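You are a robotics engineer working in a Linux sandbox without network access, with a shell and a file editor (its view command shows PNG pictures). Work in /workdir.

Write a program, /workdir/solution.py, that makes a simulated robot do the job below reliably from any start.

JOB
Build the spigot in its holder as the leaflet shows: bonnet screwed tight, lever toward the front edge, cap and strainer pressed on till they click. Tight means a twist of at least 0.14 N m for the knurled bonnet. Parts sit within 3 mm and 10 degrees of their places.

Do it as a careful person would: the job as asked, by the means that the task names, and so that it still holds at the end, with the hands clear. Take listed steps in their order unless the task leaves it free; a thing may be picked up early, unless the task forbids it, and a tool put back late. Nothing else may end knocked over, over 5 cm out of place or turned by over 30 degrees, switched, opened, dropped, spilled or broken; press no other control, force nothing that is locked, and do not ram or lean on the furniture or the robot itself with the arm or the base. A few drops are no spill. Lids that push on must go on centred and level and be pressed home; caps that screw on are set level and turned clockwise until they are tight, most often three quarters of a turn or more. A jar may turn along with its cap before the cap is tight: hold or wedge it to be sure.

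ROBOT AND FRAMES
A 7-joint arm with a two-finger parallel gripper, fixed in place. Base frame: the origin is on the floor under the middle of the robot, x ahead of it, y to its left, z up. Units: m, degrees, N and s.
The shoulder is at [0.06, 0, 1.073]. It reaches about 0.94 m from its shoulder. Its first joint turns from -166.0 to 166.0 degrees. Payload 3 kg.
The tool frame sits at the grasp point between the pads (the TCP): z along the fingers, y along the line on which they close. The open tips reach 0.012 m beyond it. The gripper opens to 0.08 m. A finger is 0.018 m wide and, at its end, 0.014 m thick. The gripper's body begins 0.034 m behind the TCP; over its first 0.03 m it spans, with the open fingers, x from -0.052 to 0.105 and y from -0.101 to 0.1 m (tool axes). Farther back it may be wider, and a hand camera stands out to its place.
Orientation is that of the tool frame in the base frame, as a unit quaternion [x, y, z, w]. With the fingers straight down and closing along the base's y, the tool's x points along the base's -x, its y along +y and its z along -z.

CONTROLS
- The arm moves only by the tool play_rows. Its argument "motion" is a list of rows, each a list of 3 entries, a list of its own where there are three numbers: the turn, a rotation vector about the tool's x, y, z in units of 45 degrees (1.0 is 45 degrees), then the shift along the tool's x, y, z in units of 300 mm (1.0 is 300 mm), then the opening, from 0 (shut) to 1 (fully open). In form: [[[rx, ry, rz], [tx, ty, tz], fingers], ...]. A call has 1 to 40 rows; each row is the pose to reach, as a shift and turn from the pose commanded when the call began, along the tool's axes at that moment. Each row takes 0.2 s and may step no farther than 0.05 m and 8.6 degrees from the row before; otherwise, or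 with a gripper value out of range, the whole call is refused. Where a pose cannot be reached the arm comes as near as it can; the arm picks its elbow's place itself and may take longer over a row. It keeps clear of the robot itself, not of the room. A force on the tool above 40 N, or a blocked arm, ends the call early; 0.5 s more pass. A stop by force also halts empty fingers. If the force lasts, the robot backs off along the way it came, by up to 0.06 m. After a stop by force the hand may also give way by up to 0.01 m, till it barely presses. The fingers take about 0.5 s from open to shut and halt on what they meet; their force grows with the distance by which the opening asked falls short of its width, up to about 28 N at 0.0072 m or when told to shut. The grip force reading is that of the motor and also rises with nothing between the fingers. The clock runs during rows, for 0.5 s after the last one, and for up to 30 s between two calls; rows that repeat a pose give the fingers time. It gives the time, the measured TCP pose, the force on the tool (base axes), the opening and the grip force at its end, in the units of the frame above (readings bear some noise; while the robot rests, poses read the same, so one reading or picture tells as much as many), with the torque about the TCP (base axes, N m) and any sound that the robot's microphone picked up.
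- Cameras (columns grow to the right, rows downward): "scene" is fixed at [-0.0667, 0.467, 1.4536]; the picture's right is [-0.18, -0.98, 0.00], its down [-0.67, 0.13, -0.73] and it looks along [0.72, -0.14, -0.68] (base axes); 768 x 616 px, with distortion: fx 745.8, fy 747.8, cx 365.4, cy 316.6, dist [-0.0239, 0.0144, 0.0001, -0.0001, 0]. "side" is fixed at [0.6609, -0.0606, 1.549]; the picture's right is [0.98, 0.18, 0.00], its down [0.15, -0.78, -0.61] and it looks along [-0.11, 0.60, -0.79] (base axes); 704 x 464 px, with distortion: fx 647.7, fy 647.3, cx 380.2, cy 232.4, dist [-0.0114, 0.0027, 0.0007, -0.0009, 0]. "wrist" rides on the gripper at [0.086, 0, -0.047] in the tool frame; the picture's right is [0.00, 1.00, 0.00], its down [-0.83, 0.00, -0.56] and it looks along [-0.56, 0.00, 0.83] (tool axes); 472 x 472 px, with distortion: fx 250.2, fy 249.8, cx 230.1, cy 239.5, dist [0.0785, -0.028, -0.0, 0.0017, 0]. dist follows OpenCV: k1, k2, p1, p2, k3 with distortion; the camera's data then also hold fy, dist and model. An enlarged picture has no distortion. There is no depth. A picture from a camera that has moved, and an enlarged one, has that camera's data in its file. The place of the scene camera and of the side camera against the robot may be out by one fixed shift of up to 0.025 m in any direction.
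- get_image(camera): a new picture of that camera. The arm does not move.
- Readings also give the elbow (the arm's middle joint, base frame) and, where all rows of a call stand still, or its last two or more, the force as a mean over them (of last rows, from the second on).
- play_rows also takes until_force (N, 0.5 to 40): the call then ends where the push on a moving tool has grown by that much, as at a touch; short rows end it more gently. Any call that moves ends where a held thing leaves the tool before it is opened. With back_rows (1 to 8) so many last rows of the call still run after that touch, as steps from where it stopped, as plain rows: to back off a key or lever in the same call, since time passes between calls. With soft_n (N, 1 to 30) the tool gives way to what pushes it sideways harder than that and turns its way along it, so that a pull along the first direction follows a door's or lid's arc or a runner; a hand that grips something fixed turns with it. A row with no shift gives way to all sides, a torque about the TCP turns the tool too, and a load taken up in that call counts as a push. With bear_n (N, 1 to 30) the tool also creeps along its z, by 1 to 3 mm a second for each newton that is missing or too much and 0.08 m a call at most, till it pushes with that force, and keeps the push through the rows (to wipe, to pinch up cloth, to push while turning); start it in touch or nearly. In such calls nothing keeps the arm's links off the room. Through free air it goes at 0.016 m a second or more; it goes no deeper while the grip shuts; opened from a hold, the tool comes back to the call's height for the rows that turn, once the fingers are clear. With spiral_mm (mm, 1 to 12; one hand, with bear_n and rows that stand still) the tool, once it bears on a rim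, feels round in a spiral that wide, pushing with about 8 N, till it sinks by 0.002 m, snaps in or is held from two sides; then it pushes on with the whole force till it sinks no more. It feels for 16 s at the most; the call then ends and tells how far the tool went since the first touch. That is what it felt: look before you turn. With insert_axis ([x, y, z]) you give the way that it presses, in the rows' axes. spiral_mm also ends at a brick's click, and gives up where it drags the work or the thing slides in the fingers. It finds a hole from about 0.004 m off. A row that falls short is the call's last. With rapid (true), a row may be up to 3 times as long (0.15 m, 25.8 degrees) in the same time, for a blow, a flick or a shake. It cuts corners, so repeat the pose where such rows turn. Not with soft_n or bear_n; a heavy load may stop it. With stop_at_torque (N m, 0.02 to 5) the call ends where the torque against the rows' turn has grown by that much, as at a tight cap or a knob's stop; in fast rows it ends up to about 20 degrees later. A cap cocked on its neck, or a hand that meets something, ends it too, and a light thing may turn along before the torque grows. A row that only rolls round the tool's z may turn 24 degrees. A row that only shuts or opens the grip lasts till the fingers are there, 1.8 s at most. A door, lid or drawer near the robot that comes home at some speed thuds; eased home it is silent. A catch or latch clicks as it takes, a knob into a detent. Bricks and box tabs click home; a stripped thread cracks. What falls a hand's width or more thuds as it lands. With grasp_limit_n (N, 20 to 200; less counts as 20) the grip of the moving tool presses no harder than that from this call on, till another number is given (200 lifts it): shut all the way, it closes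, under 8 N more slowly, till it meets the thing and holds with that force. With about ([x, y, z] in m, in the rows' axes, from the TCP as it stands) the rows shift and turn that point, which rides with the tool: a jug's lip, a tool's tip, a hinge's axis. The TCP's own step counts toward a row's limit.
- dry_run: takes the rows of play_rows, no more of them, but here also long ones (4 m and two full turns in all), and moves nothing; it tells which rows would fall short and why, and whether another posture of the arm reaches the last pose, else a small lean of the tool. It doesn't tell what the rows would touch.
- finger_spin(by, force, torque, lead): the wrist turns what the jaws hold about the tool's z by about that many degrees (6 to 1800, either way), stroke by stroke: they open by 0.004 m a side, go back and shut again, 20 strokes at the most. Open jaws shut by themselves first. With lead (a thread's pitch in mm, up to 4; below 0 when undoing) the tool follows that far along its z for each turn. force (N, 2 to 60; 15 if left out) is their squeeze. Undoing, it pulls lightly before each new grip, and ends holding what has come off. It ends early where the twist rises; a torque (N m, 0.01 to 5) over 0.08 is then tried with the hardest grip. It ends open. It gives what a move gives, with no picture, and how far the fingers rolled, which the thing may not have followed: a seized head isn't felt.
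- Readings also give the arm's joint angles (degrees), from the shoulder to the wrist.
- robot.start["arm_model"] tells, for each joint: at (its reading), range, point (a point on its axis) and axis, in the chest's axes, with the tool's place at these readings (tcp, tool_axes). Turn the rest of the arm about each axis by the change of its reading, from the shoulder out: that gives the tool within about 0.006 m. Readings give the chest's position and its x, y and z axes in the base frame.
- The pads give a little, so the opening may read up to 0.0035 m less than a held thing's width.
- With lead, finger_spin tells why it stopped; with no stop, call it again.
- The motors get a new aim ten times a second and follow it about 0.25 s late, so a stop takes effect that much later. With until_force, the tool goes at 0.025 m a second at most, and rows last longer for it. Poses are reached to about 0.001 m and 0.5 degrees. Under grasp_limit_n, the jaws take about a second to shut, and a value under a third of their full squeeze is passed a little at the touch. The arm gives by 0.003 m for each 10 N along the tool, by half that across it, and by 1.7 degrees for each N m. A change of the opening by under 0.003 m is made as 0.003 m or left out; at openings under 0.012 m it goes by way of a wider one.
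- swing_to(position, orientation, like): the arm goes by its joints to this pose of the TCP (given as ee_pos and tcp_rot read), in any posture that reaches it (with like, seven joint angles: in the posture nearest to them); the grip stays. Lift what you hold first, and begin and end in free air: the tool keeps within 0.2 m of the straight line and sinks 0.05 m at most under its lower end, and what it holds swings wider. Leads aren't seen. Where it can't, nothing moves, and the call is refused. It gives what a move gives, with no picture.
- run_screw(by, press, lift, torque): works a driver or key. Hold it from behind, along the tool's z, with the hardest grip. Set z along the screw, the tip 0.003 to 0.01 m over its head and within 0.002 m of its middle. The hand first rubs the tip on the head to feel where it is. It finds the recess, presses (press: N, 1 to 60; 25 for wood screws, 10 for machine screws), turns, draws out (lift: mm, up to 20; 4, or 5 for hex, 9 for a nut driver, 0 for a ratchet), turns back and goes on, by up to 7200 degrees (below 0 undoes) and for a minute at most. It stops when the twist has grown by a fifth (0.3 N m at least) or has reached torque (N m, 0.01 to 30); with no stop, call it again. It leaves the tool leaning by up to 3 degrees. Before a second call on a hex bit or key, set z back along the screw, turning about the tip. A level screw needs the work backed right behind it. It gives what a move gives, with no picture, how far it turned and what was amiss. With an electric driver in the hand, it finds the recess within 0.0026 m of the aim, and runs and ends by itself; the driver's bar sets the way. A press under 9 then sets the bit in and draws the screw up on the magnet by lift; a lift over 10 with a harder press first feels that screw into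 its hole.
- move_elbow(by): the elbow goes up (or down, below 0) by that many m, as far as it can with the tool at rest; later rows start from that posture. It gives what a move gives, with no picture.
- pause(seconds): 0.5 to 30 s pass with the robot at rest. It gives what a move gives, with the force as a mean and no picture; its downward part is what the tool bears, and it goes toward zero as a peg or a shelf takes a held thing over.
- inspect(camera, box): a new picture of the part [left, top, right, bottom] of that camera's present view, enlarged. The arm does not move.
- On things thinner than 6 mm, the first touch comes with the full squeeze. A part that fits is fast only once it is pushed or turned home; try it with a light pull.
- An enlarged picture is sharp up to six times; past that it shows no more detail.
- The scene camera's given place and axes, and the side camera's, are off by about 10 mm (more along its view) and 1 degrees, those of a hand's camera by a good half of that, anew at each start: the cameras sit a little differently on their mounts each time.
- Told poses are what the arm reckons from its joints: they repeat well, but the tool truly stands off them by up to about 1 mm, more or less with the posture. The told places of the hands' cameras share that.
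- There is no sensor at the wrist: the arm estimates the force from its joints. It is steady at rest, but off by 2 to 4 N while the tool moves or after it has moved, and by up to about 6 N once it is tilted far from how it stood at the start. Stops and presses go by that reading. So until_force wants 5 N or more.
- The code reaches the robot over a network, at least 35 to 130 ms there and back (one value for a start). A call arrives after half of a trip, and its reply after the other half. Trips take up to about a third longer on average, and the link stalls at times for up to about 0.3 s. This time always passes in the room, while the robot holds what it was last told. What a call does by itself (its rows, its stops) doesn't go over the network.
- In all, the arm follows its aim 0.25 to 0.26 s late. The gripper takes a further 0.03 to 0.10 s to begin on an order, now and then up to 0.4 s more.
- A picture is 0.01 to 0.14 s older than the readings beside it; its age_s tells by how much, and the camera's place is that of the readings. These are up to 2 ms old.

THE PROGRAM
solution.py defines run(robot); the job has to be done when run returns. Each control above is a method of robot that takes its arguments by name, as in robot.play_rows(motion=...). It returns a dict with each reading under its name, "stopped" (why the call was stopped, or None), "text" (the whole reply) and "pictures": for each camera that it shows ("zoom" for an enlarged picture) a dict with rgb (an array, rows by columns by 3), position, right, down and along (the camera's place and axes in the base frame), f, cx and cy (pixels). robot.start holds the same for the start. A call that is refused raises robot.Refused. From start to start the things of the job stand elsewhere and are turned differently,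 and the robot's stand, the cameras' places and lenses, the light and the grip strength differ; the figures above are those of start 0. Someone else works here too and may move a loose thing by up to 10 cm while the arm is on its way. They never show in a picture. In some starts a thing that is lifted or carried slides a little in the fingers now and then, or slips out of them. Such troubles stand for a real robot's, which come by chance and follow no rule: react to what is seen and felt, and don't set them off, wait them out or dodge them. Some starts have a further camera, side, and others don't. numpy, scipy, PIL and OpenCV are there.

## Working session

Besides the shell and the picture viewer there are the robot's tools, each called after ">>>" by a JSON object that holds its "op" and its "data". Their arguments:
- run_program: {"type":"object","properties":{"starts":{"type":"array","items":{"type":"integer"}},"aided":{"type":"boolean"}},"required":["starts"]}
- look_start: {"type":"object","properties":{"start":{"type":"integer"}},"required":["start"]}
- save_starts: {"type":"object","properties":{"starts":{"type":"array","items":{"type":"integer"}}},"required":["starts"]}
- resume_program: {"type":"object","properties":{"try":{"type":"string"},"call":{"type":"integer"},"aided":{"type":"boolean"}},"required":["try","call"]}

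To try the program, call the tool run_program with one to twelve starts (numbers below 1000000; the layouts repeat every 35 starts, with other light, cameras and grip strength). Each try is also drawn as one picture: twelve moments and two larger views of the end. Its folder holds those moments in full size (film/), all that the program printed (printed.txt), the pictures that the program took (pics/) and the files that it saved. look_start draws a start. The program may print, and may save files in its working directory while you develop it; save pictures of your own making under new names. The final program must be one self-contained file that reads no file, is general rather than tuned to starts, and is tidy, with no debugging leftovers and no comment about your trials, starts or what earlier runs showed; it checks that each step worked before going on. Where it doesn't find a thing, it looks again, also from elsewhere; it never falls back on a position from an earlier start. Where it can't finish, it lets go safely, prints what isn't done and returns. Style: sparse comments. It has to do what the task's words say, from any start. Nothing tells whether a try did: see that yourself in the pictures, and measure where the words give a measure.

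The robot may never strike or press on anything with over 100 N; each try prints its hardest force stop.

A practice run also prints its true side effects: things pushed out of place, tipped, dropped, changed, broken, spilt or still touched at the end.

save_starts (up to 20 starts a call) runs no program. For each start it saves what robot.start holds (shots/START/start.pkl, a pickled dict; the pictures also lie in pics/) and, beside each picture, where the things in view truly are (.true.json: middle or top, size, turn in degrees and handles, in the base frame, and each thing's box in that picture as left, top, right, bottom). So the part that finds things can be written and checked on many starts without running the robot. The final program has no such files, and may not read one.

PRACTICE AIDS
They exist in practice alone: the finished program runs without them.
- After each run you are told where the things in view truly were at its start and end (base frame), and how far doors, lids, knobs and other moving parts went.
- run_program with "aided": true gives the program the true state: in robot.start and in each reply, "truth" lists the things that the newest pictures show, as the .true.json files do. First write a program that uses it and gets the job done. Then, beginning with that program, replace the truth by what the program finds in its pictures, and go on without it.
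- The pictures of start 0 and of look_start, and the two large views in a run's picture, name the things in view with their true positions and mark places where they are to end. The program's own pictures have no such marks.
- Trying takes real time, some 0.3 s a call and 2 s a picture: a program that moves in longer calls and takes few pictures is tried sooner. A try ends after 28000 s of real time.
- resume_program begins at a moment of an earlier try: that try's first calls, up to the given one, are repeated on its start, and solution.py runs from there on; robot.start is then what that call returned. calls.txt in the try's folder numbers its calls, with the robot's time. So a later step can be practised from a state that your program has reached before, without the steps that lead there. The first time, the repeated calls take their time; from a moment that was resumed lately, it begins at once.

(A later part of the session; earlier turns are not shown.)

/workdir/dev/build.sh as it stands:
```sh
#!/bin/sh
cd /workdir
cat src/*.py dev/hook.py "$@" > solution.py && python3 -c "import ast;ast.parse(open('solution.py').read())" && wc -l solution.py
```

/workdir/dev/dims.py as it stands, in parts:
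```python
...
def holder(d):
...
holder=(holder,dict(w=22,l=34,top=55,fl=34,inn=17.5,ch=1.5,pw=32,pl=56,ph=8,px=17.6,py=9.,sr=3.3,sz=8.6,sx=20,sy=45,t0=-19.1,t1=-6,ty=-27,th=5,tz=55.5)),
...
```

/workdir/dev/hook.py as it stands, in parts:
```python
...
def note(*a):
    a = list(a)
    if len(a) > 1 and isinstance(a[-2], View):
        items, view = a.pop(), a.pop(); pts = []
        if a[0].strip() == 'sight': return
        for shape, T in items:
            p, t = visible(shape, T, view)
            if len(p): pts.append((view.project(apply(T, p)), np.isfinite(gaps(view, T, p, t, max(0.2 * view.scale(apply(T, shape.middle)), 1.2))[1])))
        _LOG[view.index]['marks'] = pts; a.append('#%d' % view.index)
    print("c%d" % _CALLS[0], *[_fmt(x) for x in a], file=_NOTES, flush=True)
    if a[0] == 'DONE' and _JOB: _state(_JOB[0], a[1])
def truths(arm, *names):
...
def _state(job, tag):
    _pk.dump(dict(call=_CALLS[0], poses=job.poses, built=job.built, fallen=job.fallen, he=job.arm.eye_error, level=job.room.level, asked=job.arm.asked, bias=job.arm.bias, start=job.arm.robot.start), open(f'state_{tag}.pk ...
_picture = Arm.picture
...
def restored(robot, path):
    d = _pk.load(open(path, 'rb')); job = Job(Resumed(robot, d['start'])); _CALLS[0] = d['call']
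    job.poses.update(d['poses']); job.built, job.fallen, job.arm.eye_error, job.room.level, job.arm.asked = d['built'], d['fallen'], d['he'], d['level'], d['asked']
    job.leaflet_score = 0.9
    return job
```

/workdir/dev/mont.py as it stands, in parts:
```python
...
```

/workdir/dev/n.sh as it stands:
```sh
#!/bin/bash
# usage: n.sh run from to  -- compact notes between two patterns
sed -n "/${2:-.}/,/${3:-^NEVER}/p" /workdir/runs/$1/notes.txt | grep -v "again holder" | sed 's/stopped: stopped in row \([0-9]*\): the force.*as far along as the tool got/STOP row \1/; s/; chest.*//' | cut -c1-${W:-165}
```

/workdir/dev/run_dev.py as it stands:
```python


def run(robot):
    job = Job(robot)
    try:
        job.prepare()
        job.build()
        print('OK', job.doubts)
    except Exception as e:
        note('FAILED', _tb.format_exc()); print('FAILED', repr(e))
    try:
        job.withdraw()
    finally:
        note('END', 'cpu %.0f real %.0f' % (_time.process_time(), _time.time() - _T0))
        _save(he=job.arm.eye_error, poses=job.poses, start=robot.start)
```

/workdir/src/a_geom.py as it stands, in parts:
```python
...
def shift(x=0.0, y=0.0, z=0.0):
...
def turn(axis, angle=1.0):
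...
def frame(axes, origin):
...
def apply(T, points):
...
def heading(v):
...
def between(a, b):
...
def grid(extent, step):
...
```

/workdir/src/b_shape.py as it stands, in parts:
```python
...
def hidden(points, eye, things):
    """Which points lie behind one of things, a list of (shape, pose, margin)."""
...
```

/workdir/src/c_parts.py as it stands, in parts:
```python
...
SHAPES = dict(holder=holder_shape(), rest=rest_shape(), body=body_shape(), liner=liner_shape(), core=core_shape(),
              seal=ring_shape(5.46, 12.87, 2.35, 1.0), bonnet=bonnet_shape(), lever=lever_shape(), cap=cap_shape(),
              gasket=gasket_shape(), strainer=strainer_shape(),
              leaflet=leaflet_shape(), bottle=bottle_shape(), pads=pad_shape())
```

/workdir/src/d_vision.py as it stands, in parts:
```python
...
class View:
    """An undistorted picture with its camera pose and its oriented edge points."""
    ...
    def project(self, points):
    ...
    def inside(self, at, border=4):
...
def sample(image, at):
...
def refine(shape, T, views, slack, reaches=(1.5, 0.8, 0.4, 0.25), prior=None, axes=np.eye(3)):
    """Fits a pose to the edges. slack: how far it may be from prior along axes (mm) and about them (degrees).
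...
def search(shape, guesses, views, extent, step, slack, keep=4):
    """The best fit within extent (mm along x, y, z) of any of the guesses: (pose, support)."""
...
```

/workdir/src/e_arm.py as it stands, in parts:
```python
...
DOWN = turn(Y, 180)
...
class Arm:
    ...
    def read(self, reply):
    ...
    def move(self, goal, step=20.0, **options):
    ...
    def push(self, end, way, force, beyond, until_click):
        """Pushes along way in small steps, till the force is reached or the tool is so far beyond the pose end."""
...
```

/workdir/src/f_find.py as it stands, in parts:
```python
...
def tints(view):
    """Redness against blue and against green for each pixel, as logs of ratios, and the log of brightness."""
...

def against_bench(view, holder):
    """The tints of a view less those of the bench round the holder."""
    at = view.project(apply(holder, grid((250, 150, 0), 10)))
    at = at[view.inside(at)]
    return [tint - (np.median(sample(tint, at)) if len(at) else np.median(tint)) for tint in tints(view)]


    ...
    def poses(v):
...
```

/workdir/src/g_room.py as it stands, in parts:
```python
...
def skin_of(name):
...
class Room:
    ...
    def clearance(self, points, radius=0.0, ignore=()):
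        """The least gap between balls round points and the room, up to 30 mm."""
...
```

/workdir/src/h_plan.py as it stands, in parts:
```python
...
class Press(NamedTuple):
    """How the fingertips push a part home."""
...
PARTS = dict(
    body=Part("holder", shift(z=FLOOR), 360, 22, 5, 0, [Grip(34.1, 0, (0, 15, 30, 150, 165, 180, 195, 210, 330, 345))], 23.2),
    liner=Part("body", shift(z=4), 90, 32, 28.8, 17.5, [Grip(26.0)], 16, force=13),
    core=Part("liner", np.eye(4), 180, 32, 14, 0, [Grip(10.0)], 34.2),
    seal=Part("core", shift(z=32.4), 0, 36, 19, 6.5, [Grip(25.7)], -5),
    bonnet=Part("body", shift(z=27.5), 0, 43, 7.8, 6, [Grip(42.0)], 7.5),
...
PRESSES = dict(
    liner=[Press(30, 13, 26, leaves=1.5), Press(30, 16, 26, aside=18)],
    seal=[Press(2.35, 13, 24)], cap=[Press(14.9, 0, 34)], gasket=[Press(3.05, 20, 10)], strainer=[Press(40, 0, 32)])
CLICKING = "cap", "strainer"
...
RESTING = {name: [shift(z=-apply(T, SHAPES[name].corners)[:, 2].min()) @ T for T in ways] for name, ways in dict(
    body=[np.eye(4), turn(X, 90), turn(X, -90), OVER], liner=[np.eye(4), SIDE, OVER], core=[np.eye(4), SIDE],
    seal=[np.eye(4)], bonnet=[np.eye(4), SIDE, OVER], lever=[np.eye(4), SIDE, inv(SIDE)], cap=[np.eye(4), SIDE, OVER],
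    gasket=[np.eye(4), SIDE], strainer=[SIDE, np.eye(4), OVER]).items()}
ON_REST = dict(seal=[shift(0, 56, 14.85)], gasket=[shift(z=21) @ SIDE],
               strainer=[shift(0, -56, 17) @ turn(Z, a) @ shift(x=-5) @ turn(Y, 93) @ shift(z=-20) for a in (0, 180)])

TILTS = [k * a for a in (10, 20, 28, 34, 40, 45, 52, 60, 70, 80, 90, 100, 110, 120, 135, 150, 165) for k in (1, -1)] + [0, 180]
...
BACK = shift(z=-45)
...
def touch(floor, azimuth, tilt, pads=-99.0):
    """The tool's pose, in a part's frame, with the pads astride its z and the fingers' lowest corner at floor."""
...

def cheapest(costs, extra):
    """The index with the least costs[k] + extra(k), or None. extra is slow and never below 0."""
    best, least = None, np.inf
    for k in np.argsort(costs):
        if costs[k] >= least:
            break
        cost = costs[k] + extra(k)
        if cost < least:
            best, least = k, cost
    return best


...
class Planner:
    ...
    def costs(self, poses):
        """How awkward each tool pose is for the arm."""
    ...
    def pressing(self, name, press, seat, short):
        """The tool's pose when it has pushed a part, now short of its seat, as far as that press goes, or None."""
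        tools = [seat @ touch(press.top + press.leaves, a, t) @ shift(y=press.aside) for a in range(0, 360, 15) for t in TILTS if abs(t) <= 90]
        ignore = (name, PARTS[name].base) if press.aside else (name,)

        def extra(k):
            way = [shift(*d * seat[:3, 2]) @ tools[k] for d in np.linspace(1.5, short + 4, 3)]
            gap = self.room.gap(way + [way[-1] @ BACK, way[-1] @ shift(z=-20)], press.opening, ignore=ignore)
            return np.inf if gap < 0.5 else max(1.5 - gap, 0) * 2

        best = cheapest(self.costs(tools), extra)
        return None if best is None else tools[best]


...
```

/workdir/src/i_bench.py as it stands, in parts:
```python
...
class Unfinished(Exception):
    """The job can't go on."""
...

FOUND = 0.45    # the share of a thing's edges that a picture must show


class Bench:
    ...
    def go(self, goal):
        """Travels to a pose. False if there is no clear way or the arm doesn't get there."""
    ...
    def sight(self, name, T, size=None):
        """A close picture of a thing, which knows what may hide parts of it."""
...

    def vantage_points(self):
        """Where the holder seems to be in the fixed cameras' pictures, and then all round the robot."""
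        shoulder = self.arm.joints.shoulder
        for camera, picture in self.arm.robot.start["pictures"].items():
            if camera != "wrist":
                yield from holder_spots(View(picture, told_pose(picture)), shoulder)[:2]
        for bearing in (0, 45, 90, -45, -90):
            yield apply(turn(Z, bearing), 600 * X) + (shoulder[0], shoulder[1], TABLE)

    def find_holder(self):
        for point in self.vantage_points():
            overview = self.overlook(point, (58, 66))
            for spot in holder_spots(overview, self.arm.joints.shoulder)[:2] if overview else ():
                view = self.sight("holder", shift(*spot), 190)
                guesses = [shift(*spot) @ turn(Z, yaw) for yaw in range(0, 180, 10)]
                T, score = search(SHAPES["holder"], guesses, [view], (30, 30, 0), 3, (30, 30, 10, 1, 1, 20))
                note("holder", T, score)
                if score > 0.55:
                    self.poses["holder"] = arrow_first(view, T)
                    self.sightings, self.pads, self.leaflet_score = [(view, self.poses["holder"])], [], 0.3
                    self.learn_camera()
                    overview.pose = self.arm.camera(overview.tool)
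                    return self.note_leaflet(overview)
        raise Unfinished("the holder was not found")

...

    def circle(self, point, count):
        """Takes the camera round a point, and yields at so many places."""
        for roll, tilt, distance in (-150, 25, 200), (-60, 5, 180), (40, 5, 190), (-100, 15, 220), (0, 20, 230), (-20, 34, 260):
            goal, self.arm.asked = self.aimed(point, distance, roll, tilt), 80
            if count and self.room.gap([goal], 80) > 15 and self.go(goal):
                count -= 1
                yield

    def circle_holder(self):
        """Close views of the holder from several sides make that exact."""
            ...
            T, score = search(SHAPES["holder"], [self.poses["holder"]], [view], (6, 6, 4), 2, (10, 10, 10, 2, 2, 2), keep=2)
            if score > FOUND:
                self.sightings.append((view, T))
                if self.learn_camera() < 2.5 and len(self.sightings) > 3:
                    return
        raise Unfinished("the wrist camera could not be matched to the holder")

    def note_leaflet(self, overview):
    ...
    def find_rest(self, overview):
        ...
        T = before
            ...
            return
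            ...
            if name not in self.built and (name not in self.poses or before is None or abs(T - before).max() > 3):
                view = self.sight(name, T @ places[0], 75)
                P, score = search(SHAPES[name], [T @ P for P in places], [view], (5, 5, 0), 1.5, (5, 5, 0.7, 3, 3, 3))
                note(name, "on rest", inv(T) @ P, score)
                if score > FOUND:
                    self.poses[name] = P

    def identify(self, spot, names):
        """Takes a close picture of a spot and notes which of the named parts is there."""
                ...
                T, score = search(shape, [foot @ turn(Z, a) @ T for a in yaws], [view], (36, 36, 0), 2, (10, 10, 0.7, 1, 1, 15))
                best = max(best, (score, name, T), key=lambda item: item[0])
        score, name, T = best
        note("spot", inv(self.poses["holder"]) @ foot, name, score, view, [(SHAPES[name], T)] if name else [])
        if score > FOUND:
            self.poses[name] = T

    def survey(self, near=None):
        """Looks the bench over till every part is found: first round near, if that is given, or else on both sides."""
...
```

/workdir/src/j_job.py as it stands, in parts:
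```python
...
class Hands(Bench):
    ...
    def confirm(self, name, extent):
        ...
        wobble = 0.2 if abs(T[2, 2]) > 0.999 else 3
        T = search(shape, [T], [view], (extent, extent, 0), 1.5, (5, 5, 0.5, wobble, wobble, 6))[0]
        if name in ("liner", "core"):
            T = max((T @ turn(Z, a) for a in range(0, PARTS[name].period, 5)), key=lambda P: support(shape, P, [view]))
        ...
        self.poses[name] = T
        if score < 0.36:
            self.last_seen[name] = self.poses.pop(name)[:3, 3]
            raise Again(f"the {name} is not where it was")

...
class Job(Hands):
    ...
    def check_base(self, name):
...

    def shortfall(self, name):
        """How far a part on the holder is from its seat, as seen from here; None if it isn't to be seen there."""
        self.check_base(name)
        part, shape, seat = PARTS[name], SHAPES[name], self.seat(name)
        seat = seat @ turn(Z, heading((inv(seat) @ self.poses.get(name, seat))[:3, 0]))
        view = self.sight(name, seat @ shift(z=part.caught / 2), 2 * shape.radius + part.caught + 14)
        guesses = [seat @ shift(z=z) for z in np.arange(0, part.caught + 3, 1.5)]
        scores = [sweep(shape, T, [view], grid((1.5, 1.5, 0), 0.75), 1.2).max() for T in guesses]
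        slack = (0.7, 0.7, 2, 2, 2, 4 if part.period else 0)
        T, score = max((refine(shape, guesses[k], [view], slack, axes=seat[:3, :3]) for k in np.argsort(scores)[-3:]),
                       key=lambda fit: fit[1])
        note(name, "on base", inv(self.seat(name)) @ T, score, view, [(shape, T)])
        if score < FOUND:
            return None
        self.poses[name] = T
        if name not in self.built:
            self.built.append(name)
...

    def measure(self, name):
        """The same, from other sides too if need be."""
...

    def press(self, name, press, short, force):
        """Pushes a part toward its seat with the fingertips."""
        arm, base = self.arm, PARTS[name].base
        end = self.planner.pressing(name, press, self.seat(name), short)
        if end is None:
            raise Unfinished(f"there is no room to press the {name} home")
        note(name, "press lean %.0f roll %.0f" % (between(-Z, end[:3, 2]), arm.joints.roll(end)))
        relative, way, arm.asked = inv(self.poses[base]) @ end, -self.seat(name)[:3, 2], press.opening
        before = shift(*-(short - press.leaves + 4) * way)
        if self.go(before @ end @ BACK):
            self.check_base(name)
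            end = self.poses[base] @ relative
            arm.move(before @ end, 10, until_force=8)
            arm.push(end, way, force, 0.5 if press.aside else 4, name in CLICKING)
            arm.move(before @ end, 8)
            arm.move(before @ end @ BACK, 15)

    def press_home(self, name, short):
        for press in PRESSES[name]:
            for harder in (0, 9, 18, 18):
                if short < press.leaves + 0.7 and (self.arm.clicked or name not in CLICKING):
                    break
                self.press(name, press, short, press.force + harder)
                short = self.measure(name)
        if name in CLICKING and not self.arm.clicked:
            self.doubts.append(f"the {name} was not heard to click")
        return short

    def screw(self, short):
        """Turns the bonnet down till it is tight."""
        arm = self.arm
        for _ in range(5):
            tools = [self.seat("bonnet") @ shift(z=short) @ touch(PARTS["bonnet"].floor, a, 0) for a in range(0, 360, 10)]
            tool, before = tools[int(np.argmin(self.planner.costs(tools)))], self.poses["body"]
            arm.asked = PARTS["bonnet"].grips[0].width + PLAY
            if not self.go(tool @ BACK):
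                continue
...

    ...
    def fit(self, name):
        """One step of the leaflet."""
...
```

```bash
cd /workdir && python3 - <<'E'
import re
def sub(path, old, new, count=1):
    s=open(path).read(); assert old in s, (path, old); open(path,'w').write(s.replace(old,new,count))
# planner
sub('src/h_plan.py','''strainer=[shift(0, -56, 17) @ turn(Z, a) @ shift(x=-5) @ turn(Y, 93) @ shift(z=-20) for a in (0, 180)])''',
 '''strainer=[shift(0, -56, 18.2) @ turn(Z, a) @ shift(x=-16) @ turn(Y, 93.4) for a in (0, 180)])''')
sub('src/h_plan.py','''gasket=[Press(3.05, 20, 10)]''','''gasket=[Press(3.05, 21, 10)]''')
sub('src/h_plan.py','''cap=[Press(14.9, 0, 34)]''','''cap=[Press(14.9, 0, 28)]''')
sub('src/h_plan.py','''strainer=[Press(40, 0, 32)]''','''strainer=[Press(40, 0, 28)]''')
sub('src/h_plan.py','''def cheapest(''','''def poke(top, azimuth, tilt):
    """The tool's pose, in a part's frame, with the fingertips, or their leading corners, on its z at top."""
    return turn(Z, azimuth) @ shift(z=top) @ DOWN @ turn(Y, tilt) @ shift(x=9 * np.sign(tilt), z=-12)


def cheapest(''')
s=open('src/h_plan.py').read()
a=s.index("        tools = [seat @ touch(press.top"); b=s.index("        best = cheapest(self.costs(tools), extra)")
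s=s[:a]+'''        tools = [seat @ poke(press.top + press.leaves, a, t) @ shift(y=press.aside) for a in range(0, 360, 15) for t in TILTS if abs(t) <= 90]
        ignore = (name, PARTS[name].base) if press.aside else (name,)

        def extra(k):
            way = [shift(*d * seat[:3, 2]) @ tools[k] for d in np.linspace(1.5, short + 4, 3)]
            gap = self.room.gap(way + [way[-1] @ BACK, way[-1] @ shift(z=-20)], press.opening, ignore=ignore)
            return np.inf if gap < 0.5 else max(1.5 - gap, 0) * 2 + max(10 - self.room.gap(way, None, ignore=ignore), 0) / 2

'''+s[b:]
open('src/h_plan.py','w').write(s)

# colours
sub('src/f_find.py','''def against_bench(view, holder):
    """The tints of a view less those of the bench round the holder."""
    at = view.project(apply(holder, grid((250, 150, 0), 10)))
    at = at[view.inside(at)]
    return [tint - (np.median(sample(tint, at)) if len(at) else np.median(tint)) for tint in tints(view)]
''','''def mean_tints(view, points):
    at = view.project(points)
    at = at[view.inside(at)]
    return np.array([np.median(sample(tint, at) if len(at) else tint) for tint in tints(view)])


def bench_tints(view, holder):
    return mean_tints(view, apply(holder, grid((250, 150, 0), 10)))


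def against_bench(view, holder):
    """The tints of a view less those of the bench round the holder."""
    return np.array(tints(view)) - bench_tints(view, holder)[:, None, None]
''')
sub('src/i_bench.py','''FOUND = 0.45    # the share of a thing's edges that a picture must show
''','''FOUND = 0.45    # the share of a thing's edges that a picture must show
COLOURS = dict(seal=(1.5, 1.1), cap=(0.1, -0.5), gasket=(-0.55, -0.3), grey=(0.1, 0.05), wood=(1.3, 0.6))
''')
sub('src/i_bench.py','''    def vantage_points(self):''','''    def plausible(self, name, T, view, share):
        """Whether a view shows at least that share of a part's near side, and in the part's colour."""
        points = apply(T, skin_of(name))
        near = points[~hidden(points, view.eye, [(SHAPES[name], T, -0.3)])]
        seen = near[view.inside(view.project(near)) & ~hidden(near, view.eye, view.screens)]
        tint = (mean_tints(view, seen) - self.bench)[:2]
        colour = min(COLOURS, key=lambda other: norm(tint - COLOURS[other]))
        note("   plausible", name, len(seen) / len(near), tint * 10, colour)
        return len(seen) > share * len(near) and colour == (name if name in COLOURS else "grey")

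    def vantage_points(self):''')
sub('src/i_bench.py','''                    return self.note_leaflet(overview)''','''                    self.bench = bench_tints(overview, self.poses["holder"])
                    note("bench", self.bench * 10)
                    return self.note_leaflet(overview)''')
sub('src/i_bench.py','''                P, score = search(SHAPES[name], [T @ P for P in places], [view], (5, 5, 0), 1.5, (5, 5, 0.7, 3, 3, 3))
                note(name, "on rest", inv(T) @ P, score)
                if score > FOUND:''','''                P, score = search(SHAPES[name], [T @ P for P in places], [view], (15, 15, 0), 1.5, (5, 5, 0.7, 3, 3, 3))
                note(name, "on rest", inv(T) @ P, score, view, [(SHAPES[name], P)])
                if score > FOUND and self.plausible(name, P, view, 0.4):''')
sub('src/i_bench.py','''view = self.sight(name, T @ places[0], 75)''','''view = self.sight(name, T @ places[0], 85)''')
sub('src/i_bench.py','''                best = max(best, (score, name, T), key=lambda item: item[0])
''','''                free = self.room.clearance(apply(T, skin_of(name)), ignore=("bench",)) > -3
                if score > max(best[0], FOUND) and free and self.plausible(name, T, view, 0.5):
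                    best = score, name, T
''')
sub('src/i_bench.py','''        if score > FOUND:
            self.poses[name] = T

    def survey''','''        if name:
            self.poses[name] = T

    def survey''')
sub('src/i_bench.py','''    def circle(self, point, count):
        """Takes the camera round a point, and yields at so many places."""
        for roll, tilt, distance in (-150, 25, 200), (-60, 5, 180), (40, 5, 190), (-100, 15, 220), (0, 20, 230), (-20, 34, 260):
''','''    def circle(self, point, count):
        """Takes the camera round a point, and yields at so many places."""
        for roll, tilt, distance in (-150, 5, 190), (-60, 5, 180), (40, 5, 190), (-100, 10, 220), (0, 10, 230), (-150, 25, 200), (-20, 34, 260):
''')

# job
s=open('src/j_job.py').read()
a=s.index("    def shortfall("); b=s.index("        self.poses[name] = T\n        if name not in self.built")
s=s[:a]+'''    def shortfall(self, name):
        """How far a part on the holder is from its seat, as seen from here; None if it isn't to be seen there."""
        self.check_base(name)
        part, shape, seat = PARTS[name], SHAPES[name], self.seat(name)
        seat = seat @ turn(Z, heading((inv(seat) @ self.poses.get(name, seat))[:3, 0]))
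        view = self.sight(name, seat @ shift(z=part.caught / 2), 2 * shape.radius + part.caught + 14)
        loose = 10 * (name == "gasket")
        guesses = [seat @ shift(z=z) @ turn(cocked) for z in np.arange(1, part.caught + 4, 3) for cocked in grid((loose, loose, 0), 10)]
        T = search(shape, guesses, [view], (1.5, 1.5, 1.5), 0.5, np.repeat([0.5, 2 + loose / 3], 3), keep=6)[0]
        prior = frame(T[:3, :3], apply(seat, (0, 0, (inv(seat) @ T)[2, 3])))
        slack = (0.7, 0.7, 3, 2, 2, 4 if part.period else 0) if name == "body" else (0.3, 0.3, 3, 2, 2, 4 if part.period else 0)
        T, score = refine(shape, T, [view], slack, (0.4, 0.25), prior, seat[:3, :3])
        note(name, "on base", inv(self.seat(name)) @ T, score, view, [(shape, T)])
        if score < FOUND or between(view.eye - seat[:3, 3], seat[:3, 2]) < 18 or not self.plausible(name, T, view, 0.1):
            return None
'''+s[b:]
a=s.index("    def press(self"); b=s.index("    def screw(")
s=s[:a]+'''    def press(self, name, press, short, force):
        """Pushes a part toward its seat with the fingertips. Returns how far from the press's end they stopped."""
        arm, base = self.arm, PARTS[name].base
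        end = self.planner.pressing(name, press, self.seat(name), short)
        if end is None:
            raise Unfinished(f"there is no room to press the {name} home")
        note(name, "press lean %.0f roll %.0f" % (between(-Z, end[:3, 2]), arm.joints.roll(end)))
        relative, way, arm.asked = inv(self.poses[base]) @ end, -self.seat(name)[:3, 2], press.opening
        before = shift(*-(short - press.leaves + 4) * way)
        if not self.go(before @ end @ BACK):
            return short
        self.check_base(name)
        end = self.poses[base] @ relative
        arm.move(before @ end, 10, until_force=8)
        arm.push(end, way, force, 0.5 if press.aside else 4, name in CLICKING)
        felt = (end - arm.tool)[:3, 3] @ way
        arm.move(before @ end, 8)
        arm.move(before @ end @ BACK, 15)
        return felt

    def press_home(self, name, short):
        for press in PRESSES[name]:
            for harder in (0, 5, 10, 10):
                if short < press.leaves + 0.7 and (self.arm.clicked or name not in CLICKING):
                    break
                felt, short = self.press(name, press, short, press.force + harder), self.measure(name)
                note(name, "felt", felt, "seen", short)
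                if short < press.leaves + 2:
                    short = min(short, press.leaves + max(felt, 0))
        if name in CLICKING and not self.arm.clicked:
            self.doubts.append(f"the {name} was not heard to click")
        seat = self.seat(name)
        self.poses[name] = seat @ turn(Z, heading((inv(seat) @ self.poses[name])[:3, 0])) @ shift(z=max(short, 0))
        return short

'''+s[b:]
open('src/j_job.py','w').write(s)
sub('src/j_job.py','''        if score < 0.36:
''','''        if score < 0.36 or not self.plausible(name, T, view, 0.1):
''')
sub('dev/hook.py',"if a[0] == 'DONE' and _JOB","if str(a[0]) == 'DONE' and _JOB")
sub('dev/hook.py',"bias=job.arm.bias,","bias=job.arm.bias, bench=job.bench,")
sub('dev/hook.py',"    job.leaflet_score = 0.9","    job.leaflet_score, job.bench = 0.9, d.get('bench', np.array([-0.2, -0.1, 5]))\n    job.arm.bias = d['bias']; job.arm.read(robot.start); job.arm.aim = job.arm.tool")
E
cat > dev/t22.py <<'E'
# replay shortfall offline on logged pictures
exec(open('dev/lib.py').read())
import re
OUT=[]
def note(*a):
    if 'on base' in a: OUT.append('%s %.2f'%(a[2][:3,3].round(1),a[3]))
    if a[0].strip()=='plausible': OUT.append('%.2f %s %s'%(a[2],a[3].round(1),a[4]))
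for run in sys.argv[1:]:
    D=pickle.load(open(f'runs/{run}/log.pkl','rb'))['views']
    def V(i):
        d=D[i]; v=View(dict(rgb=cv2.imdecode(d['png'],1),f=d['f'],cx=d['centre'][0],cy=d['centre'][1]),d['pose']); v.tool=d['tool']; return v
    job=Job.__new__(Job); job.holding=None; job.built=[]; job.bench=bench_tints(V(0),D[-1]['poses']['holder']); print(run,job.bench)
    job.check_base=lambda n:None
    class A: pass
    job.arm=A()
    for line in open(f'runs/{run}/notes.txt'):
        m=re.match(r'c\d+ (\w+) on base \[(\S+ \S+ \S+).*\] (\d\.\d\d) .*#(\d+)',line)
        if not m: continue
        n,i=m[1],int(m[4]); job.poses=dict(D[i]['poses']); job.arm.look=lambda *a:V(i); job.arm.opening=D[i]['opening']
        OUT.clear(); t=time.time(); r=job.shortfall(n)
        print(i,n,'old',m[2],m[3],'| new',*OUT,'->',None if r is None else round(r,1),'%.1fs'%(time.time()-t))
E
(OMP_NUM_THREADS=1 python3 dev/t22.py 035_start0 035_start4 > /tmp/a.txt &  OMP_NUM_THREADS=1 python3 dev/t22.py 035_start1 035_start2 > /tmp/b.txt; wait); cat /tmp/a.txt /tmp/b.txt
```

```text
035_start0 [-0.13681341 -0.05715817  4.90123281]
035_start1 [-0.09760917 -0.05500605  4.67791499]Traceback (most recent call last):
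  File "/workdir/dev/t22.py", line 20, in <module>
    OUT.clear(); t=time.time(); r=job.shortfall(n)
                                  ~~~~~~~~~~~~~^^^
  File "/workdir/src/j_job.py", line 190, in shortfall
    if score < FOUND or between(view.eye - seat[:3, 3], seat[:3, 2]) < 18 or not self.plausible(name, T, view, 0.1):
                                                                                 ~~~~~~~~~~~~~~^^^^^^^^^^^^^^^^^^^^
  File "/workdir/src/i_bench.py", line 81, in plausible
    note("   plausible", name, len(seen) / len(near), tint * 10, colour)
    ~~~~^^^^^^^^^^^^^^^^^^^^^^^^^^^^^^^^^^^^^^^^^^^^^^^^^^^^^^^^^^^^^^^^
  File "/workdir/dev/t22.py", line 6, in note
    if 'on base' in a: OUT.append('%s %.2f'%(a[2][:3,3].round(1),a[3]))
       ^^^^^^^^^^^^^^
ValueError: The truth value of an array with more than one element is ambiguous. Use a.any() or a.all()
Traceback (most recent call last):
  File "/workdir/dev/t22.py", line 20, in <module>
    OUT.clear(); t=time.time(); r=job.shortfall(n)
                                  ~~~~~~~~~~~~~^^^
  File "/workdir/src/j_job.py", line 190, in shortfall
    if score < FOUND or between(view.eye - seat[:3, 3], seat[:3, 2]) < 18 or not self.plausible(name, T, view, 0.1):
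                                                                                 ~~~~~~~~~~~~~~^^^^^^^^^^^^^^^^^^^^
  File "/workdir/src/i_bench.py", line 81, in plausible
    note("   plausible", name, len(seen) / len(near), tint * 10, colour)
    ~~~~^^^^^^^^^^^^^^^^^^^^^^^^^^^^^^^^^^^^^^^^^^^^^^^^^^^^^^^^^^^^^^^^
  File "/workdir/dev/t22.py", line 6, in note
    if 'on base' in a: OUT.append('%s %.2f'%(a[2][:3,3].round(1),a[3]))
       ^^^^^^^^^^^^^^
ValueError: The truth value of an array with more than one element is ambiguous. Use a.any() or a.all()
```

```bash
cd /workdir && sed -i "s/if 'on base' in a:/if str(a[1])=='on base':/" dev/t22.py; (OMP_NUM_THREADS=1 python3 dev/t22.py 035_start0 035_start4 > /tmp/a.txt &  OMP_NUM_THREADS=1 python3 dev/t22.py 035_start1 035_start2 > /tmp/b.txt; wait); cat /tmp/a.txt /tmp/b.txt
```

```text
035_start0 [-0.13681341 -0.05715817  4.90123281]
34 body old 0.01 0.23 0.10 0.63 | new [0.  0.2 0.1] 0.63 0.94 [3.6 1.6] grey -> 0.1 0.4s
45 liner old 0.0 0.7 24.8 0.80 | new [ 0.1  0.6 24.9] 0.79 0.88 [3.3 1.5] grey -> 24.9 0.3s
50 liner old 0.0 0.8 1.3 0.80 | new [ 0.2 -0.   2. ] 0.74 0.56 [3.3 1.4] grey -> 2.0 0.3s
55 liner old 0.0 0.2 -0.0 0.72 | new [0.3 0.1 0.1] 0.72 0.50 [3.2 1.4] grey -> 0.1 0.3s
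66 core old 0.02 -0.34 -0.23 0.75 | new [ 0.  -0.3 -0.1] 0.75 0.67 [3.1 1.4] grey -> -0.1 0.3s
79 seal old -0.8 -1.0 13.1 0.82 | new [-0.9 -0.9 13.3] 0.82 0.79 [13.9 11. ] seal -> 13.3 0.2s
86 seal old -0.4 0.1 1.8 0.33 | new [-0.7 -0.6 -0.1] 0.77 0.74 [13.5 10.7] seal -> -0.1 0.2s
90 seal old -0.7 -0.3 0.7 0.76 | new [-0.8 -0.2 -0.6] 0.78 -> None 0.2s
101 bonnet old -0.2 0.5 5.8 0.83 | new [-0.1  0.4  5.9] 0.82 0.90 [3.1 1.4] grey -> 5.9 0.2s
106 bonnet old -0.2 0.0 -0.1 0.83 | new [-0.1  0.  -0.1] 0.83 0.88 [3.6 1.7] grey -> -0.1 0.2s
120 lever old 0.04 -0.41 1.06 0.57 | new [-0.   0.  -0.1] 0.58 0.97 [4.2 2. ] grey -> -0.1 0.2s
133 cap old -0.0 0.3 1.5 0.92 | new [-0.   0.3  1.6] 0.93 1.00 [ 1.3 -5.1] cap -> 1.6 0.2s
138 cap old -0.2 0.6 0.1 0.88 | new [0.  0.3 0.5] 0.84 1.00 [ 1.3 -5.1] cap -> 0.5 0.2s
149 gasket old 0.0 -0.1 5.9 0.15 | new [0.1 0.1 8.5] 0.11 -> None 1.2s
152 gasket old -0.0 0.0 1.8 0.43 | new [-0.  -0.   1.8] 0.43 -> None 0.9s
155 gasket old -0.3 0.2 12.9 0.09 | new [-0.   0.1 15. ] 0.16 -> None 1.1s
158 gasket old -0.0 0.1 9.1 0.05 | new [ 0.  -0.   9.8] 0.03 -> None 1.1s
035_start4 [-0.30061228 -0.16426923  4.7537072 ]
46 body old 0.54 0.17 0.29 0.83 | new [0.6 0.2 0.2] 0.83 0.94 [3.3 1.6] grey -> 0.2 0.4s
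57 liner old 0.6 0.7 24.6 0.75 | new [ 0.2  0.  25.1] 0.67 0.90 [3.5 1.6] grey -> 25.1 0.3s
62 liner old 0.4 0.7 1.5 0.76 | new [ 0.1 -0.2  2.3] 0.68 0.60 [4.1 1.8] grey -> 2.3 0.3s
67 liner old -0.2 0.2 0.4 0.38 | new [ 0.3 -0.1  0.3] 0.73 0.49 [4.4 1.9] grey -> 0.3 0.3s
70 liner old -0.2 0.1 1.0 0.46 | new [ 0.2  0.  -0.6] 0.79 -> None 0.2s
75 liner old -0.7 0.4 0.2 0.44 | new [ 0.2 -0.1  0.2] 0.73 0.50 [4.4 1.9] grey -> 0.2 0.3s
78 liner old -0.1 0.1 9.1 0.48 | new [ 0.3 -0.  -0.5] 0.78 -> None 0.3s
83 liner old -0.4 0.3 0.3 0.38 | new [ 0.3 -0.2  0.4] 0.70 0.49 [4.3 1.9] grey -> 0.4 0.3s
86 liner old -0.1 0.2 9.0 0.46 | new [ 0.4  0.1 -0.4] 0.77 -> None 0.2s
91 liner old -0.3 0.2 0.2 0.37 | new [ 0.2 -0.2  0.3] 0.72 0.49 [4.3 1.8] grey -> 0.3 0.3s
94 liner old -0.1 0.0 8.9 0.48 | new [ 0.3 -0.  -0.7] 0.79 -> None 0.2s
035_start1 [-0.09760917 -0.05500605  4.67791499]
40 body old -0.26 0.23 0.32 0.78 | new [-0.3  0.2  0.3] 0.78 0.95 [3.3 1.5] grey -> 0.3 0.5s
51 liner old 0.34 0.66 24.17 0.74 | new [ 0.3  0.2 24.5] 0.68 0.90 [3.9 1.7] grey -> 24.5 0.3s
56 liner old 0.58 0.53 1.13 0.74 | new [ 0.1 -0.2  1.8] 0.67 0.57 [4.3 1.9] grey -> 1.8 0.3s
61 liner old -0.56 0.18 0.14 0.45 | new [ 0.2 -0.1  0.2] 0.68 0.48 [4.1 1.8] grey -> 0.2 0.3s
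64 liner old -0.04 0.27 9.07 0.47 | new [ 0.4  0.1 -0.2] 0.73 -> None 0.3s
69 liner old -0.61 0.15 0.17 0.48 | new [ 0.2 -0.1  0. ] 0.70 0.49 [4.7 2. ] grey -> 0.0 0.3s
80 core old 0.73 0.22 -0.46 0.66 | new [0.3 0.1 0.4] 0.65 0.67 [3.2 1.5] grey -> 0.4 0.4s
93 seal old 0.7 -0.0 13.0 0.85 | new [ 0.7 -0.  13. ] 0.85 0.89 [13.8 10.8] seal -> 13.0 0.2s
100 seal old 0.5 -0.4 0.5 0.38 | new [1.  0.1 0.2] 0.68 0.75 [16.2 12.6] seal -> 0.2 0.2s
104 seal old 1.0 -0.1 -0.2 0.77 | new [ 0.9 -0.1 -0.9] 0.77 -> None 0.2s
115 bonnet old 0.1 0.2 5.5 0.79 | new [0.1 0.2 5.5] 0.79 0.91 [4.  1.8] grey -> 5.5 0.3s
120 bonnet old 0.4 0.2 -0.5 0.77 | new [ 0.4  0.1 -0.5] 0.76 0.87 [3.8 1.8] grey -> -0.5 0.2s
134 lever old -0.34 0.39 -0.23 0.69 | new [-0.2  0.   0. ] 0.66 0.97 [4.1 2. ] grey -> 0.0 0.2s
140 lever old -0.28 0.16 0.82 0.51 | new [-0.1  0.1  1. ] 0.48 0.98 [4.4 1.9] grey -> 1.0 0.2s
153 cap old 0.31 1.08 1.15 0.88 | new [0.3 0.5 1.7] 0.80 1.00 [ 2.4 -3.3] cap -> 1.7 0.2s
158 cap old 0.10 0.85 -0.05 0.88 | new [0.1 0.4 0.4] 0.83 1.00 [ 2.1 -3.7] cap -> 0.4 0.2s
169 gasket old -0.4 0.4 23.7 0.82 | new [-0.2  0.4 23.5] 0.82 0.86 [-4.2 -2.3] gasket -> 23.5 1.3s
174 gasket old -0.0 0.0 0.1 0.49 | new [ 0.1  0.  18.8] 0.76 0.71 [-7.2 -4.4] gasket -> 18.8 1.0s
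035_start2 [-0.19758254 -0.10568216  4.71349641]
38 body old -0.50 0.50 -0.01 0.77 | new [-0.5  0.5  0. ] 0.76 0.95 [3.5 1.7] grey -> 0.0 0.4s
49 liner old 0.4 0.5 23.1 0.76 | new [ 0.4  0.2 23.3] 0.74 0.87 [3.8 1.8] grey -> 23.3 0.3s
54 liner old 0.3 0.5 1.5 0.75 | new [ 0.  -0.2  2.2] 0.68 0.59 [4.3 1.9] grey -> 2.2 0.3s
59 liner old 0.3 0.1 0.4 0.67 | new [ 0.1 -0.2  0.8] 0.66 0.55 [4.4 1.9] grey -> 0.8 0.3s
70 core old -0.00 -0.20 -0.33 0.67 | new [-0.  -0.1 -0.3] 0.68 0.66 [3.6 1.7] grey -> -0.3 0.3s
83 seal old 1.1 0.5 12.6 0.74 | new [ 0.2  0.4 13.7] 0.61 0.87 [14.1 10.9] seal -> 13.7 0.2s
90 seal old 0.5 0.1 -0.6 0.69 | new [ 0.2 -0.   0.1] 0.66 0.80 [15.9 12.7] seal -> 0.1 0.2s
101 bonnet old -0.0 0.2 5.7 0.76 | new [-0.   0.2  5.7] 0.76 0.93 [4.  1.8] grey -> 5.7 0.2s
106 bonnet old 0.2 0.4 -0.4 0.74 | new [ 0.1  0.3 -0.3] 0.73 0.89 [3.9 1.8] grey -> -0.3 0.2s
120 lever old -0.05 -0.11 0.80 0.45 | new [0.  0.  0.6] 0.43 -> None 0.2s
124 lever old -0.02 -0.14 -0.33 0.61 | new [ 0.  -0.  -0.5] 0.62 -> None 0.2s
130 lever old -0.06 0.13 -0.37 0.56 | new [-0.1  0.1 -0.3] 0.56 0.98 [4.1 1.9] grey -> -0.3 0.2s
143 cap old 0.0 0.9 1.3 0.90 | new [0.  0.5 1.7] 0.86 1.00 [ 1.9 -3.6] cap -> 1.7 0.2s
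148 cap old -0.1 0.8 0.1 0.87 | new [-0.1  0.4  0.5] 0.85 1.00 [ 1.8 -4. ] cap -> 0.5 0.2s
159 gasket old -0.9 -0.5 21.0 0.82 | new [-0.6 -0.4 20.5] 0.78 0.82 [-4.8 -2.7] gasket -> 20.5 1.3s
164 gasket old -0.0 -0.0 17.6 0.12 | new [ 0.1  1.  15.5] 0.75 0.73 [-7.2 -4.1] gasket -> 15.5 1.1s
167 gasket old -0.0 -0.0 17.7 0.17 | new [ 0.   0.4 15.4] 0.58 0.82 [-3.5 -1.4] gasket -> 15.4 1.0s
170 gasket old 0.0 0.1 11.9 0.24 | new [ 0.  -0.1 16.1] 0.58 0.83 [-3.2 -1.4] gasket -> 16.1 0.9s
173 gasket old 0.1 0.2 18.2 0.35 | new [-0.  -0.  16.2] 0.78 0.65 [-5.2 -2.5] gasket -> 16.2 1.1s
```

```bash
cd /workdir && dev/n.sh 035_start0 "DONE cap" "AGAIN" | cut -c1-170; python3 dev/sv.py 4 380 035_start0 145,146,149,155
```

```text
c301 DONE cap
c301 gasket plan lean 20 roll -126 G [-7.8 0.0 2.8 | z 0.940 -0.000 -0.342 yaw -0.0] 31.80
c303 gasket lies [688.1 339.9 761.8 | z 0.866 -0.500 -0.011 yaw 149.4] 0.86 change [-1.12 -0.87 1.48 | -0.5 0.4 0.0] #139
c303 gasket plan lean 21 roll -126 G [-3.1 0.0 1.1 | z 0.940 -0.000 -0.342 yaw -0.0] 31.80
c306 gasket lies [688.3 339.9 761.8 | z 0.866 -0.499 0.007 yaw -29.1] 0.81 change [0.00 0.10 0.12 | -0.0 -1.0 -0.0] #140
c310 in hand [-0.4 -0.2 3.8 | z 0.940 0.008 -0.341 yaw -179.6] 0.75 change [-0.2, -0.2, 0.3] [0.0, -0.8, 0.4] open 31.20 1.10 #141
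c310 gasket deliver lean 21 roll -104 drop 19.0
c312 in hand [-0.5 -0.2 3.8 | z 0.939 0.019 -0.343 yaw -179.2] 0.71 change [-0.0, 0.0, 0.0] [0.1, 0.1, 0.6] open 31.20 1.00 #142
c314    again body [-0.20 0.04 0.00 | 0.0 0.0 0.3] 0.20 #144
c316 in hand [-0.4 -0.2 3.8 | z 0.941 0.025 -0.339 yaw -178.9] 0.68 change [0.0, 0.0, 0.0] [0.0, -0.3, 0.3] open 31.20 0.60 #145
c319 in hand [0.3 -0.3 4.1 | z 0.911 0.018 -0.412 yaw -179.2] 0.55 change [0.7, -0.1, 0.3] [-0.1, 4.5, -0.4] open 31.60 1.60 #146
c319 gasket inserted [-0.71 -0.45 19.52 | 0.5 4.3 0.0] [1.3, -5.1, 0.6] False
c323    again body [0.15 0.12 -0.00 | 0.0 0.0 0.5] 0.11 #148
c324 gasket on base [0.0 -0.1 5.9 | z 0.003 0.004 1.000 yaw -175.0] 0.15 #149
c327    again body [0.66 -0.26 0.00 | 0.0 -0.0 0.4] 0.21 #151
c328 gasket on base [-0.0 0.0 1.8 | z 0.046 -0.010 0.999 yaw -175.0] 0.43 #152
c331    again body [0.07 0.04 0.00 | -0.0 0.0 -0.0] 0.10 #154
c332 gasket on base [-0.3 0.2 12.9 | z -0.009 0.006 1.000 yaw -175.0] 0.09 #155
c335    again body [0.03 -0.00 -0.00 | -0.0 0.0 -0.3] 0.17 #157
c336 gasket on base [-0.0 0.1 9.1 | z -0.001 0.002 1.000 yaw -175.0] 0.05 #158
c336 AGAIN the gasket is not on its base
```

View /workdir/v/m1.png

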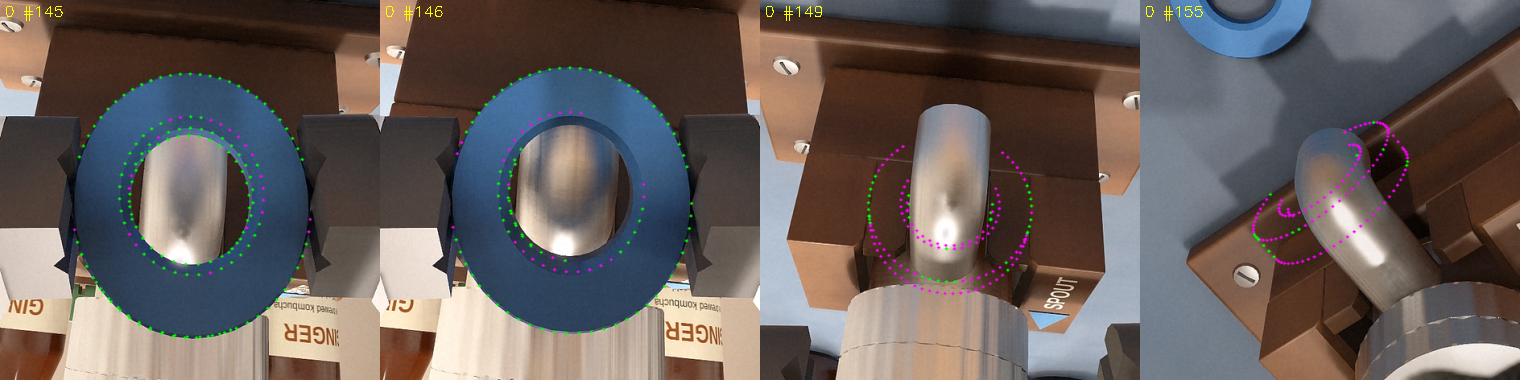

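```bash
cd /workdir && dev/n.sh 035_start0 "DONE prepare" "DONE body" | cut -c1-170; grep "spot" runs/035_start0/notes.txt | tail -8 | cut -c1-150; grep -m3 "holder \[" runs/035_start0/notes.txt; python3 dev/sv.py 4 380 035_start0 15,19,23,24,26,27,28,34
```

```text
c31 DONE prepare
c31 body plan lean 1 roll -95 G [0.0 -0.0 35.2 | z -0.000 0.000 -1.000 yaw -30.0] 34.10
c33 body lies [439.65 551.06 739.39 | -0.8 0.0 0.0] 0.05 change [-2.88 -7.59 -0.07 | -0.0 0.0 -0.3] #23
c33 AGAIN the body is not where it was
c36 spot [-250.0 -55.0 -0.2 | z -0.001 -0.000 1.000 yaw 44.6] body 0.51 #25
c36 body plan lean 10 roll -112 G [-1.4 0.0 41.5 | z 0.174 0.000 -0.985 yaw 180.0] 34.10
c38 body lies [399.8 600.4 739.9 | z 0.000 -0.000 1.000 yaw 169.5] 0.59 change [0.19 -0.24 0.03 | -0.1 -0.0 0.1] #26
c38 body plan lean 10 roll -112 G [-1.4 0.0 41.5 | z 0.174 0.000 -0.985 yaw 180.0] 34.10
c41 body lies [399.8 600.5 739.9 | z -0.002 -0.002 1.000 yaw 169.2] 0.56 change [0.01 -0.12 0.05 | -0.1 0.1 -0.2] #27
c45 in hand [5.5 -0.3 41.3 | z -0.174 0.001 -0.985 yaw -179.7] 0.58 change [-0.2, 0.1, -0.0] [-0.1, 0.0, 0.1] open 33.60 28.20 #28
c45 body deliver lean 10 roll 89 drop 0.0
c48 in hand [5.7 -0.3 41.2 | z -0.173 0.001 -0.985 yaw -179.8] 0.52 change [0.2, 0.0, -0.1] [-0.0, -0.1, -0.1] open 33.60 28.50 #29
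c51 in hand [5.6 -0.3 41.2 | z -0.172 0.000 -0.985 yaw -179.7] 0.52 change [-0.0, 0.0, 0.0] [-0.0, -0.0, 0.1] open 33.60 28.10 #31
c54 in hand [5.8 -0.3 41.1 | z -0.175 0.001 -0.985 yaw -179.7] 0.61 change [0.1, -0.0, -0.1] [0.0, 0.2, 0.0] open 33.60 28.20 #32
c54 body inserted [0.26 0.26 0.26 | 0.1 0.1 0.0] [0.4, -2.6, -0.4] False
c59 body on base [0.01 0.23 0.10 | -0.0 0.2 0.1] 0.63 #34
c59 DONE body
c17 spot [-140.0 -5.0 0.0 | z 0.000 0.000 1.000 yaw 45.8] lever 0.32 #12
c18 spot [45.0 -140.0 0.1 | z 0.000 0.000 1.000 yaw 45.8] lever 0.87 #13
c19 spot [-120.0 40.0 0.0 | z 0.000 0.000 1.000 yaw 45.8] bonnet 0.79 #14
c20 spot [-165.0 -25.0 0.0 | z 0.000 0.000 1.000 yaw 45.8] body 0.44 #15
c21 spot [-110.0 -5.0 0.0 | z 0.000 0.000 1.000 yaw 45.8] strainer 0.17 #16
c22 spot [-195.0 -40.0 0.1 | z 0.000 0.000 1.000 yaw 45.8] strainer 0.48 #17
c25 spot [-150.0 -30.0 0.0 | z 0.000 0.000 1.000 yaw 45.8] body 0.68 #19
c36 spot [-250.0 -55.0 -0.2 | z -0.001 -0.000 1.000 yaw 44.6] body 0.51 #25
c5 holder [593.7 474.3 746.3 | z -0.007 -0.001 1.000 yaw 134.3] 0.61
c49    again holder [0.01 -0.23 -0.22 | 0.0 0.0 0.0] 0.65 #30
c58    again holder [-0.09 0.03 0.15 | 0.0 0.0 0.0] 0.74 #33
```

View /workdir/v/m1.png

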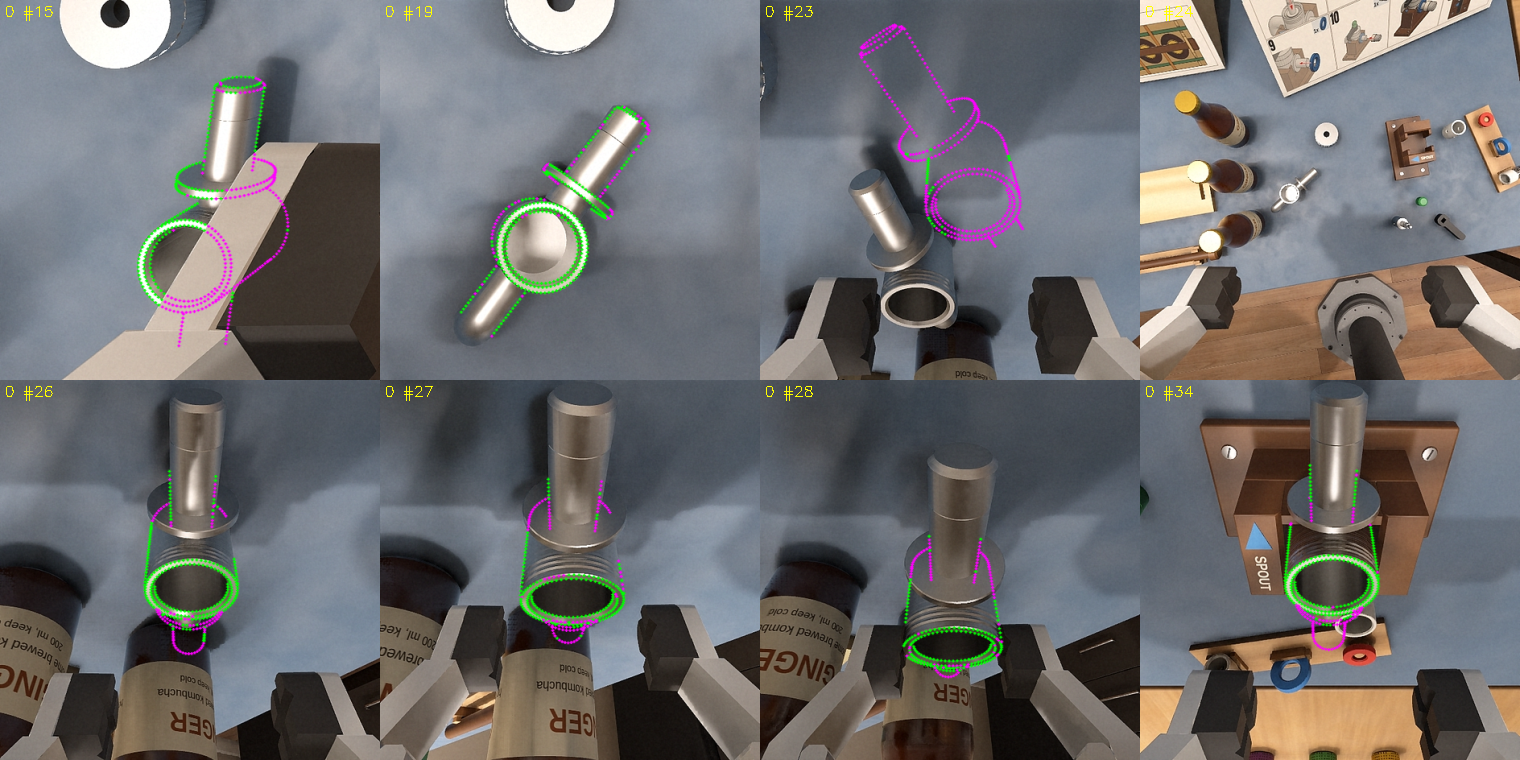

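```bash
cd /workdir && cat > dev/ed.py <<'E'
def sub(path, old, new, count=1):
    path='/workdir/'+path; s=open(path).read(); assert old in s, (path, old); open(path,'w').write(s.replace(old,new,count))
def cut(path, start, end, new):
    path='/workdir/'+path; s=open(path).read(); a=s.index(start); b=s.index(end,a) if end else len(s); open(path,'w').write(s[:a]+new+s[b:])
E
python3 - <<'E'
exec(open('dev/ed.py').read())
cut('src/i_bench.py','    def identify(','    def survey(','''    def fits(self, view, spot, names, extent):
        """For each way in which one of the named parts can lie, its best fit round a spot: (score, name, pose)."""
        foot = shift(spot[0], spot[1], self.room.level)
        for name in names:
            shape = SHAPES[name]
            for T in RESTING[name][:None if name in self.fallen else 1]:
                T = shift(*-apply(T, shape.middle) * (1, 1, 0)) @ T
                round_from_above = abs(T[2, 2]) > 0.9 and name not in ("body", "lever")
                yaws = range(0, PARTS[name].period or 1, 15) if round_from_above else range(0, 360, 10)
                T, score = search(shape, [foot @ turn(Z, a) @ T for a in yaws], [view], (extent, extent, 0), 2, (10, 10, 0.7, 1, 1, 15))
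                if score > 0.35 and self.room.clearance(apply(T, skin_of(name)), ignore=("bench",)) > -3 and self.plausible(name, T, view, 0.5):
                    yield score, name, T

    def identify(self, spot, names):
        """Takes a close picture of a spot, and a second of what shows there, and notes which of the named parts it is."""
        for extent in (36, 16):
            view = self.sight("body", shift(spot[0], spot[1], self.room.level - 10), 150)
            score, name, T = max(self.fits(view, spot, names, extent), key=lambda fit: fit[0], default=(0, None, None))
            note("spot", inv(self.poses["holder"]) @ shift(*spot), name, score, view, [(SHAPES[name], T)] if name else [])
            if not name:
                return
            spot = apply(T, SHAPES[name].middle)
            if score > 0.72:
                break
        if score > FOUND:
            self.poses[name] = T

''')
sub('src/j_job.py','''        T = search(shape, [T], [view], (extent, extent, 0), 1.5, (5, 5, 0.5, wobble, wobble, 6))[0]
''','''        guesses = [T, T @ turn(Z, 180)] if name == "body" else [T]
        T = search(shape, guesses, [view], (extent, extent, 0), 1.5, (5, 5, 0.5, wobble, wobble, 6))[0]
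''')
sub('src/i_bench.py','''        note("   plausible", name, len(seen) / len(near), tint * 10, colour)
''','''        if colour != (name if name in COLOURS else "grey"): note("   colour", name, len(seen) / len(near), tint * 10, colour)
''')
E
dev/build.sh dev/run_dev.py
```

```text
1878 solution.py
```

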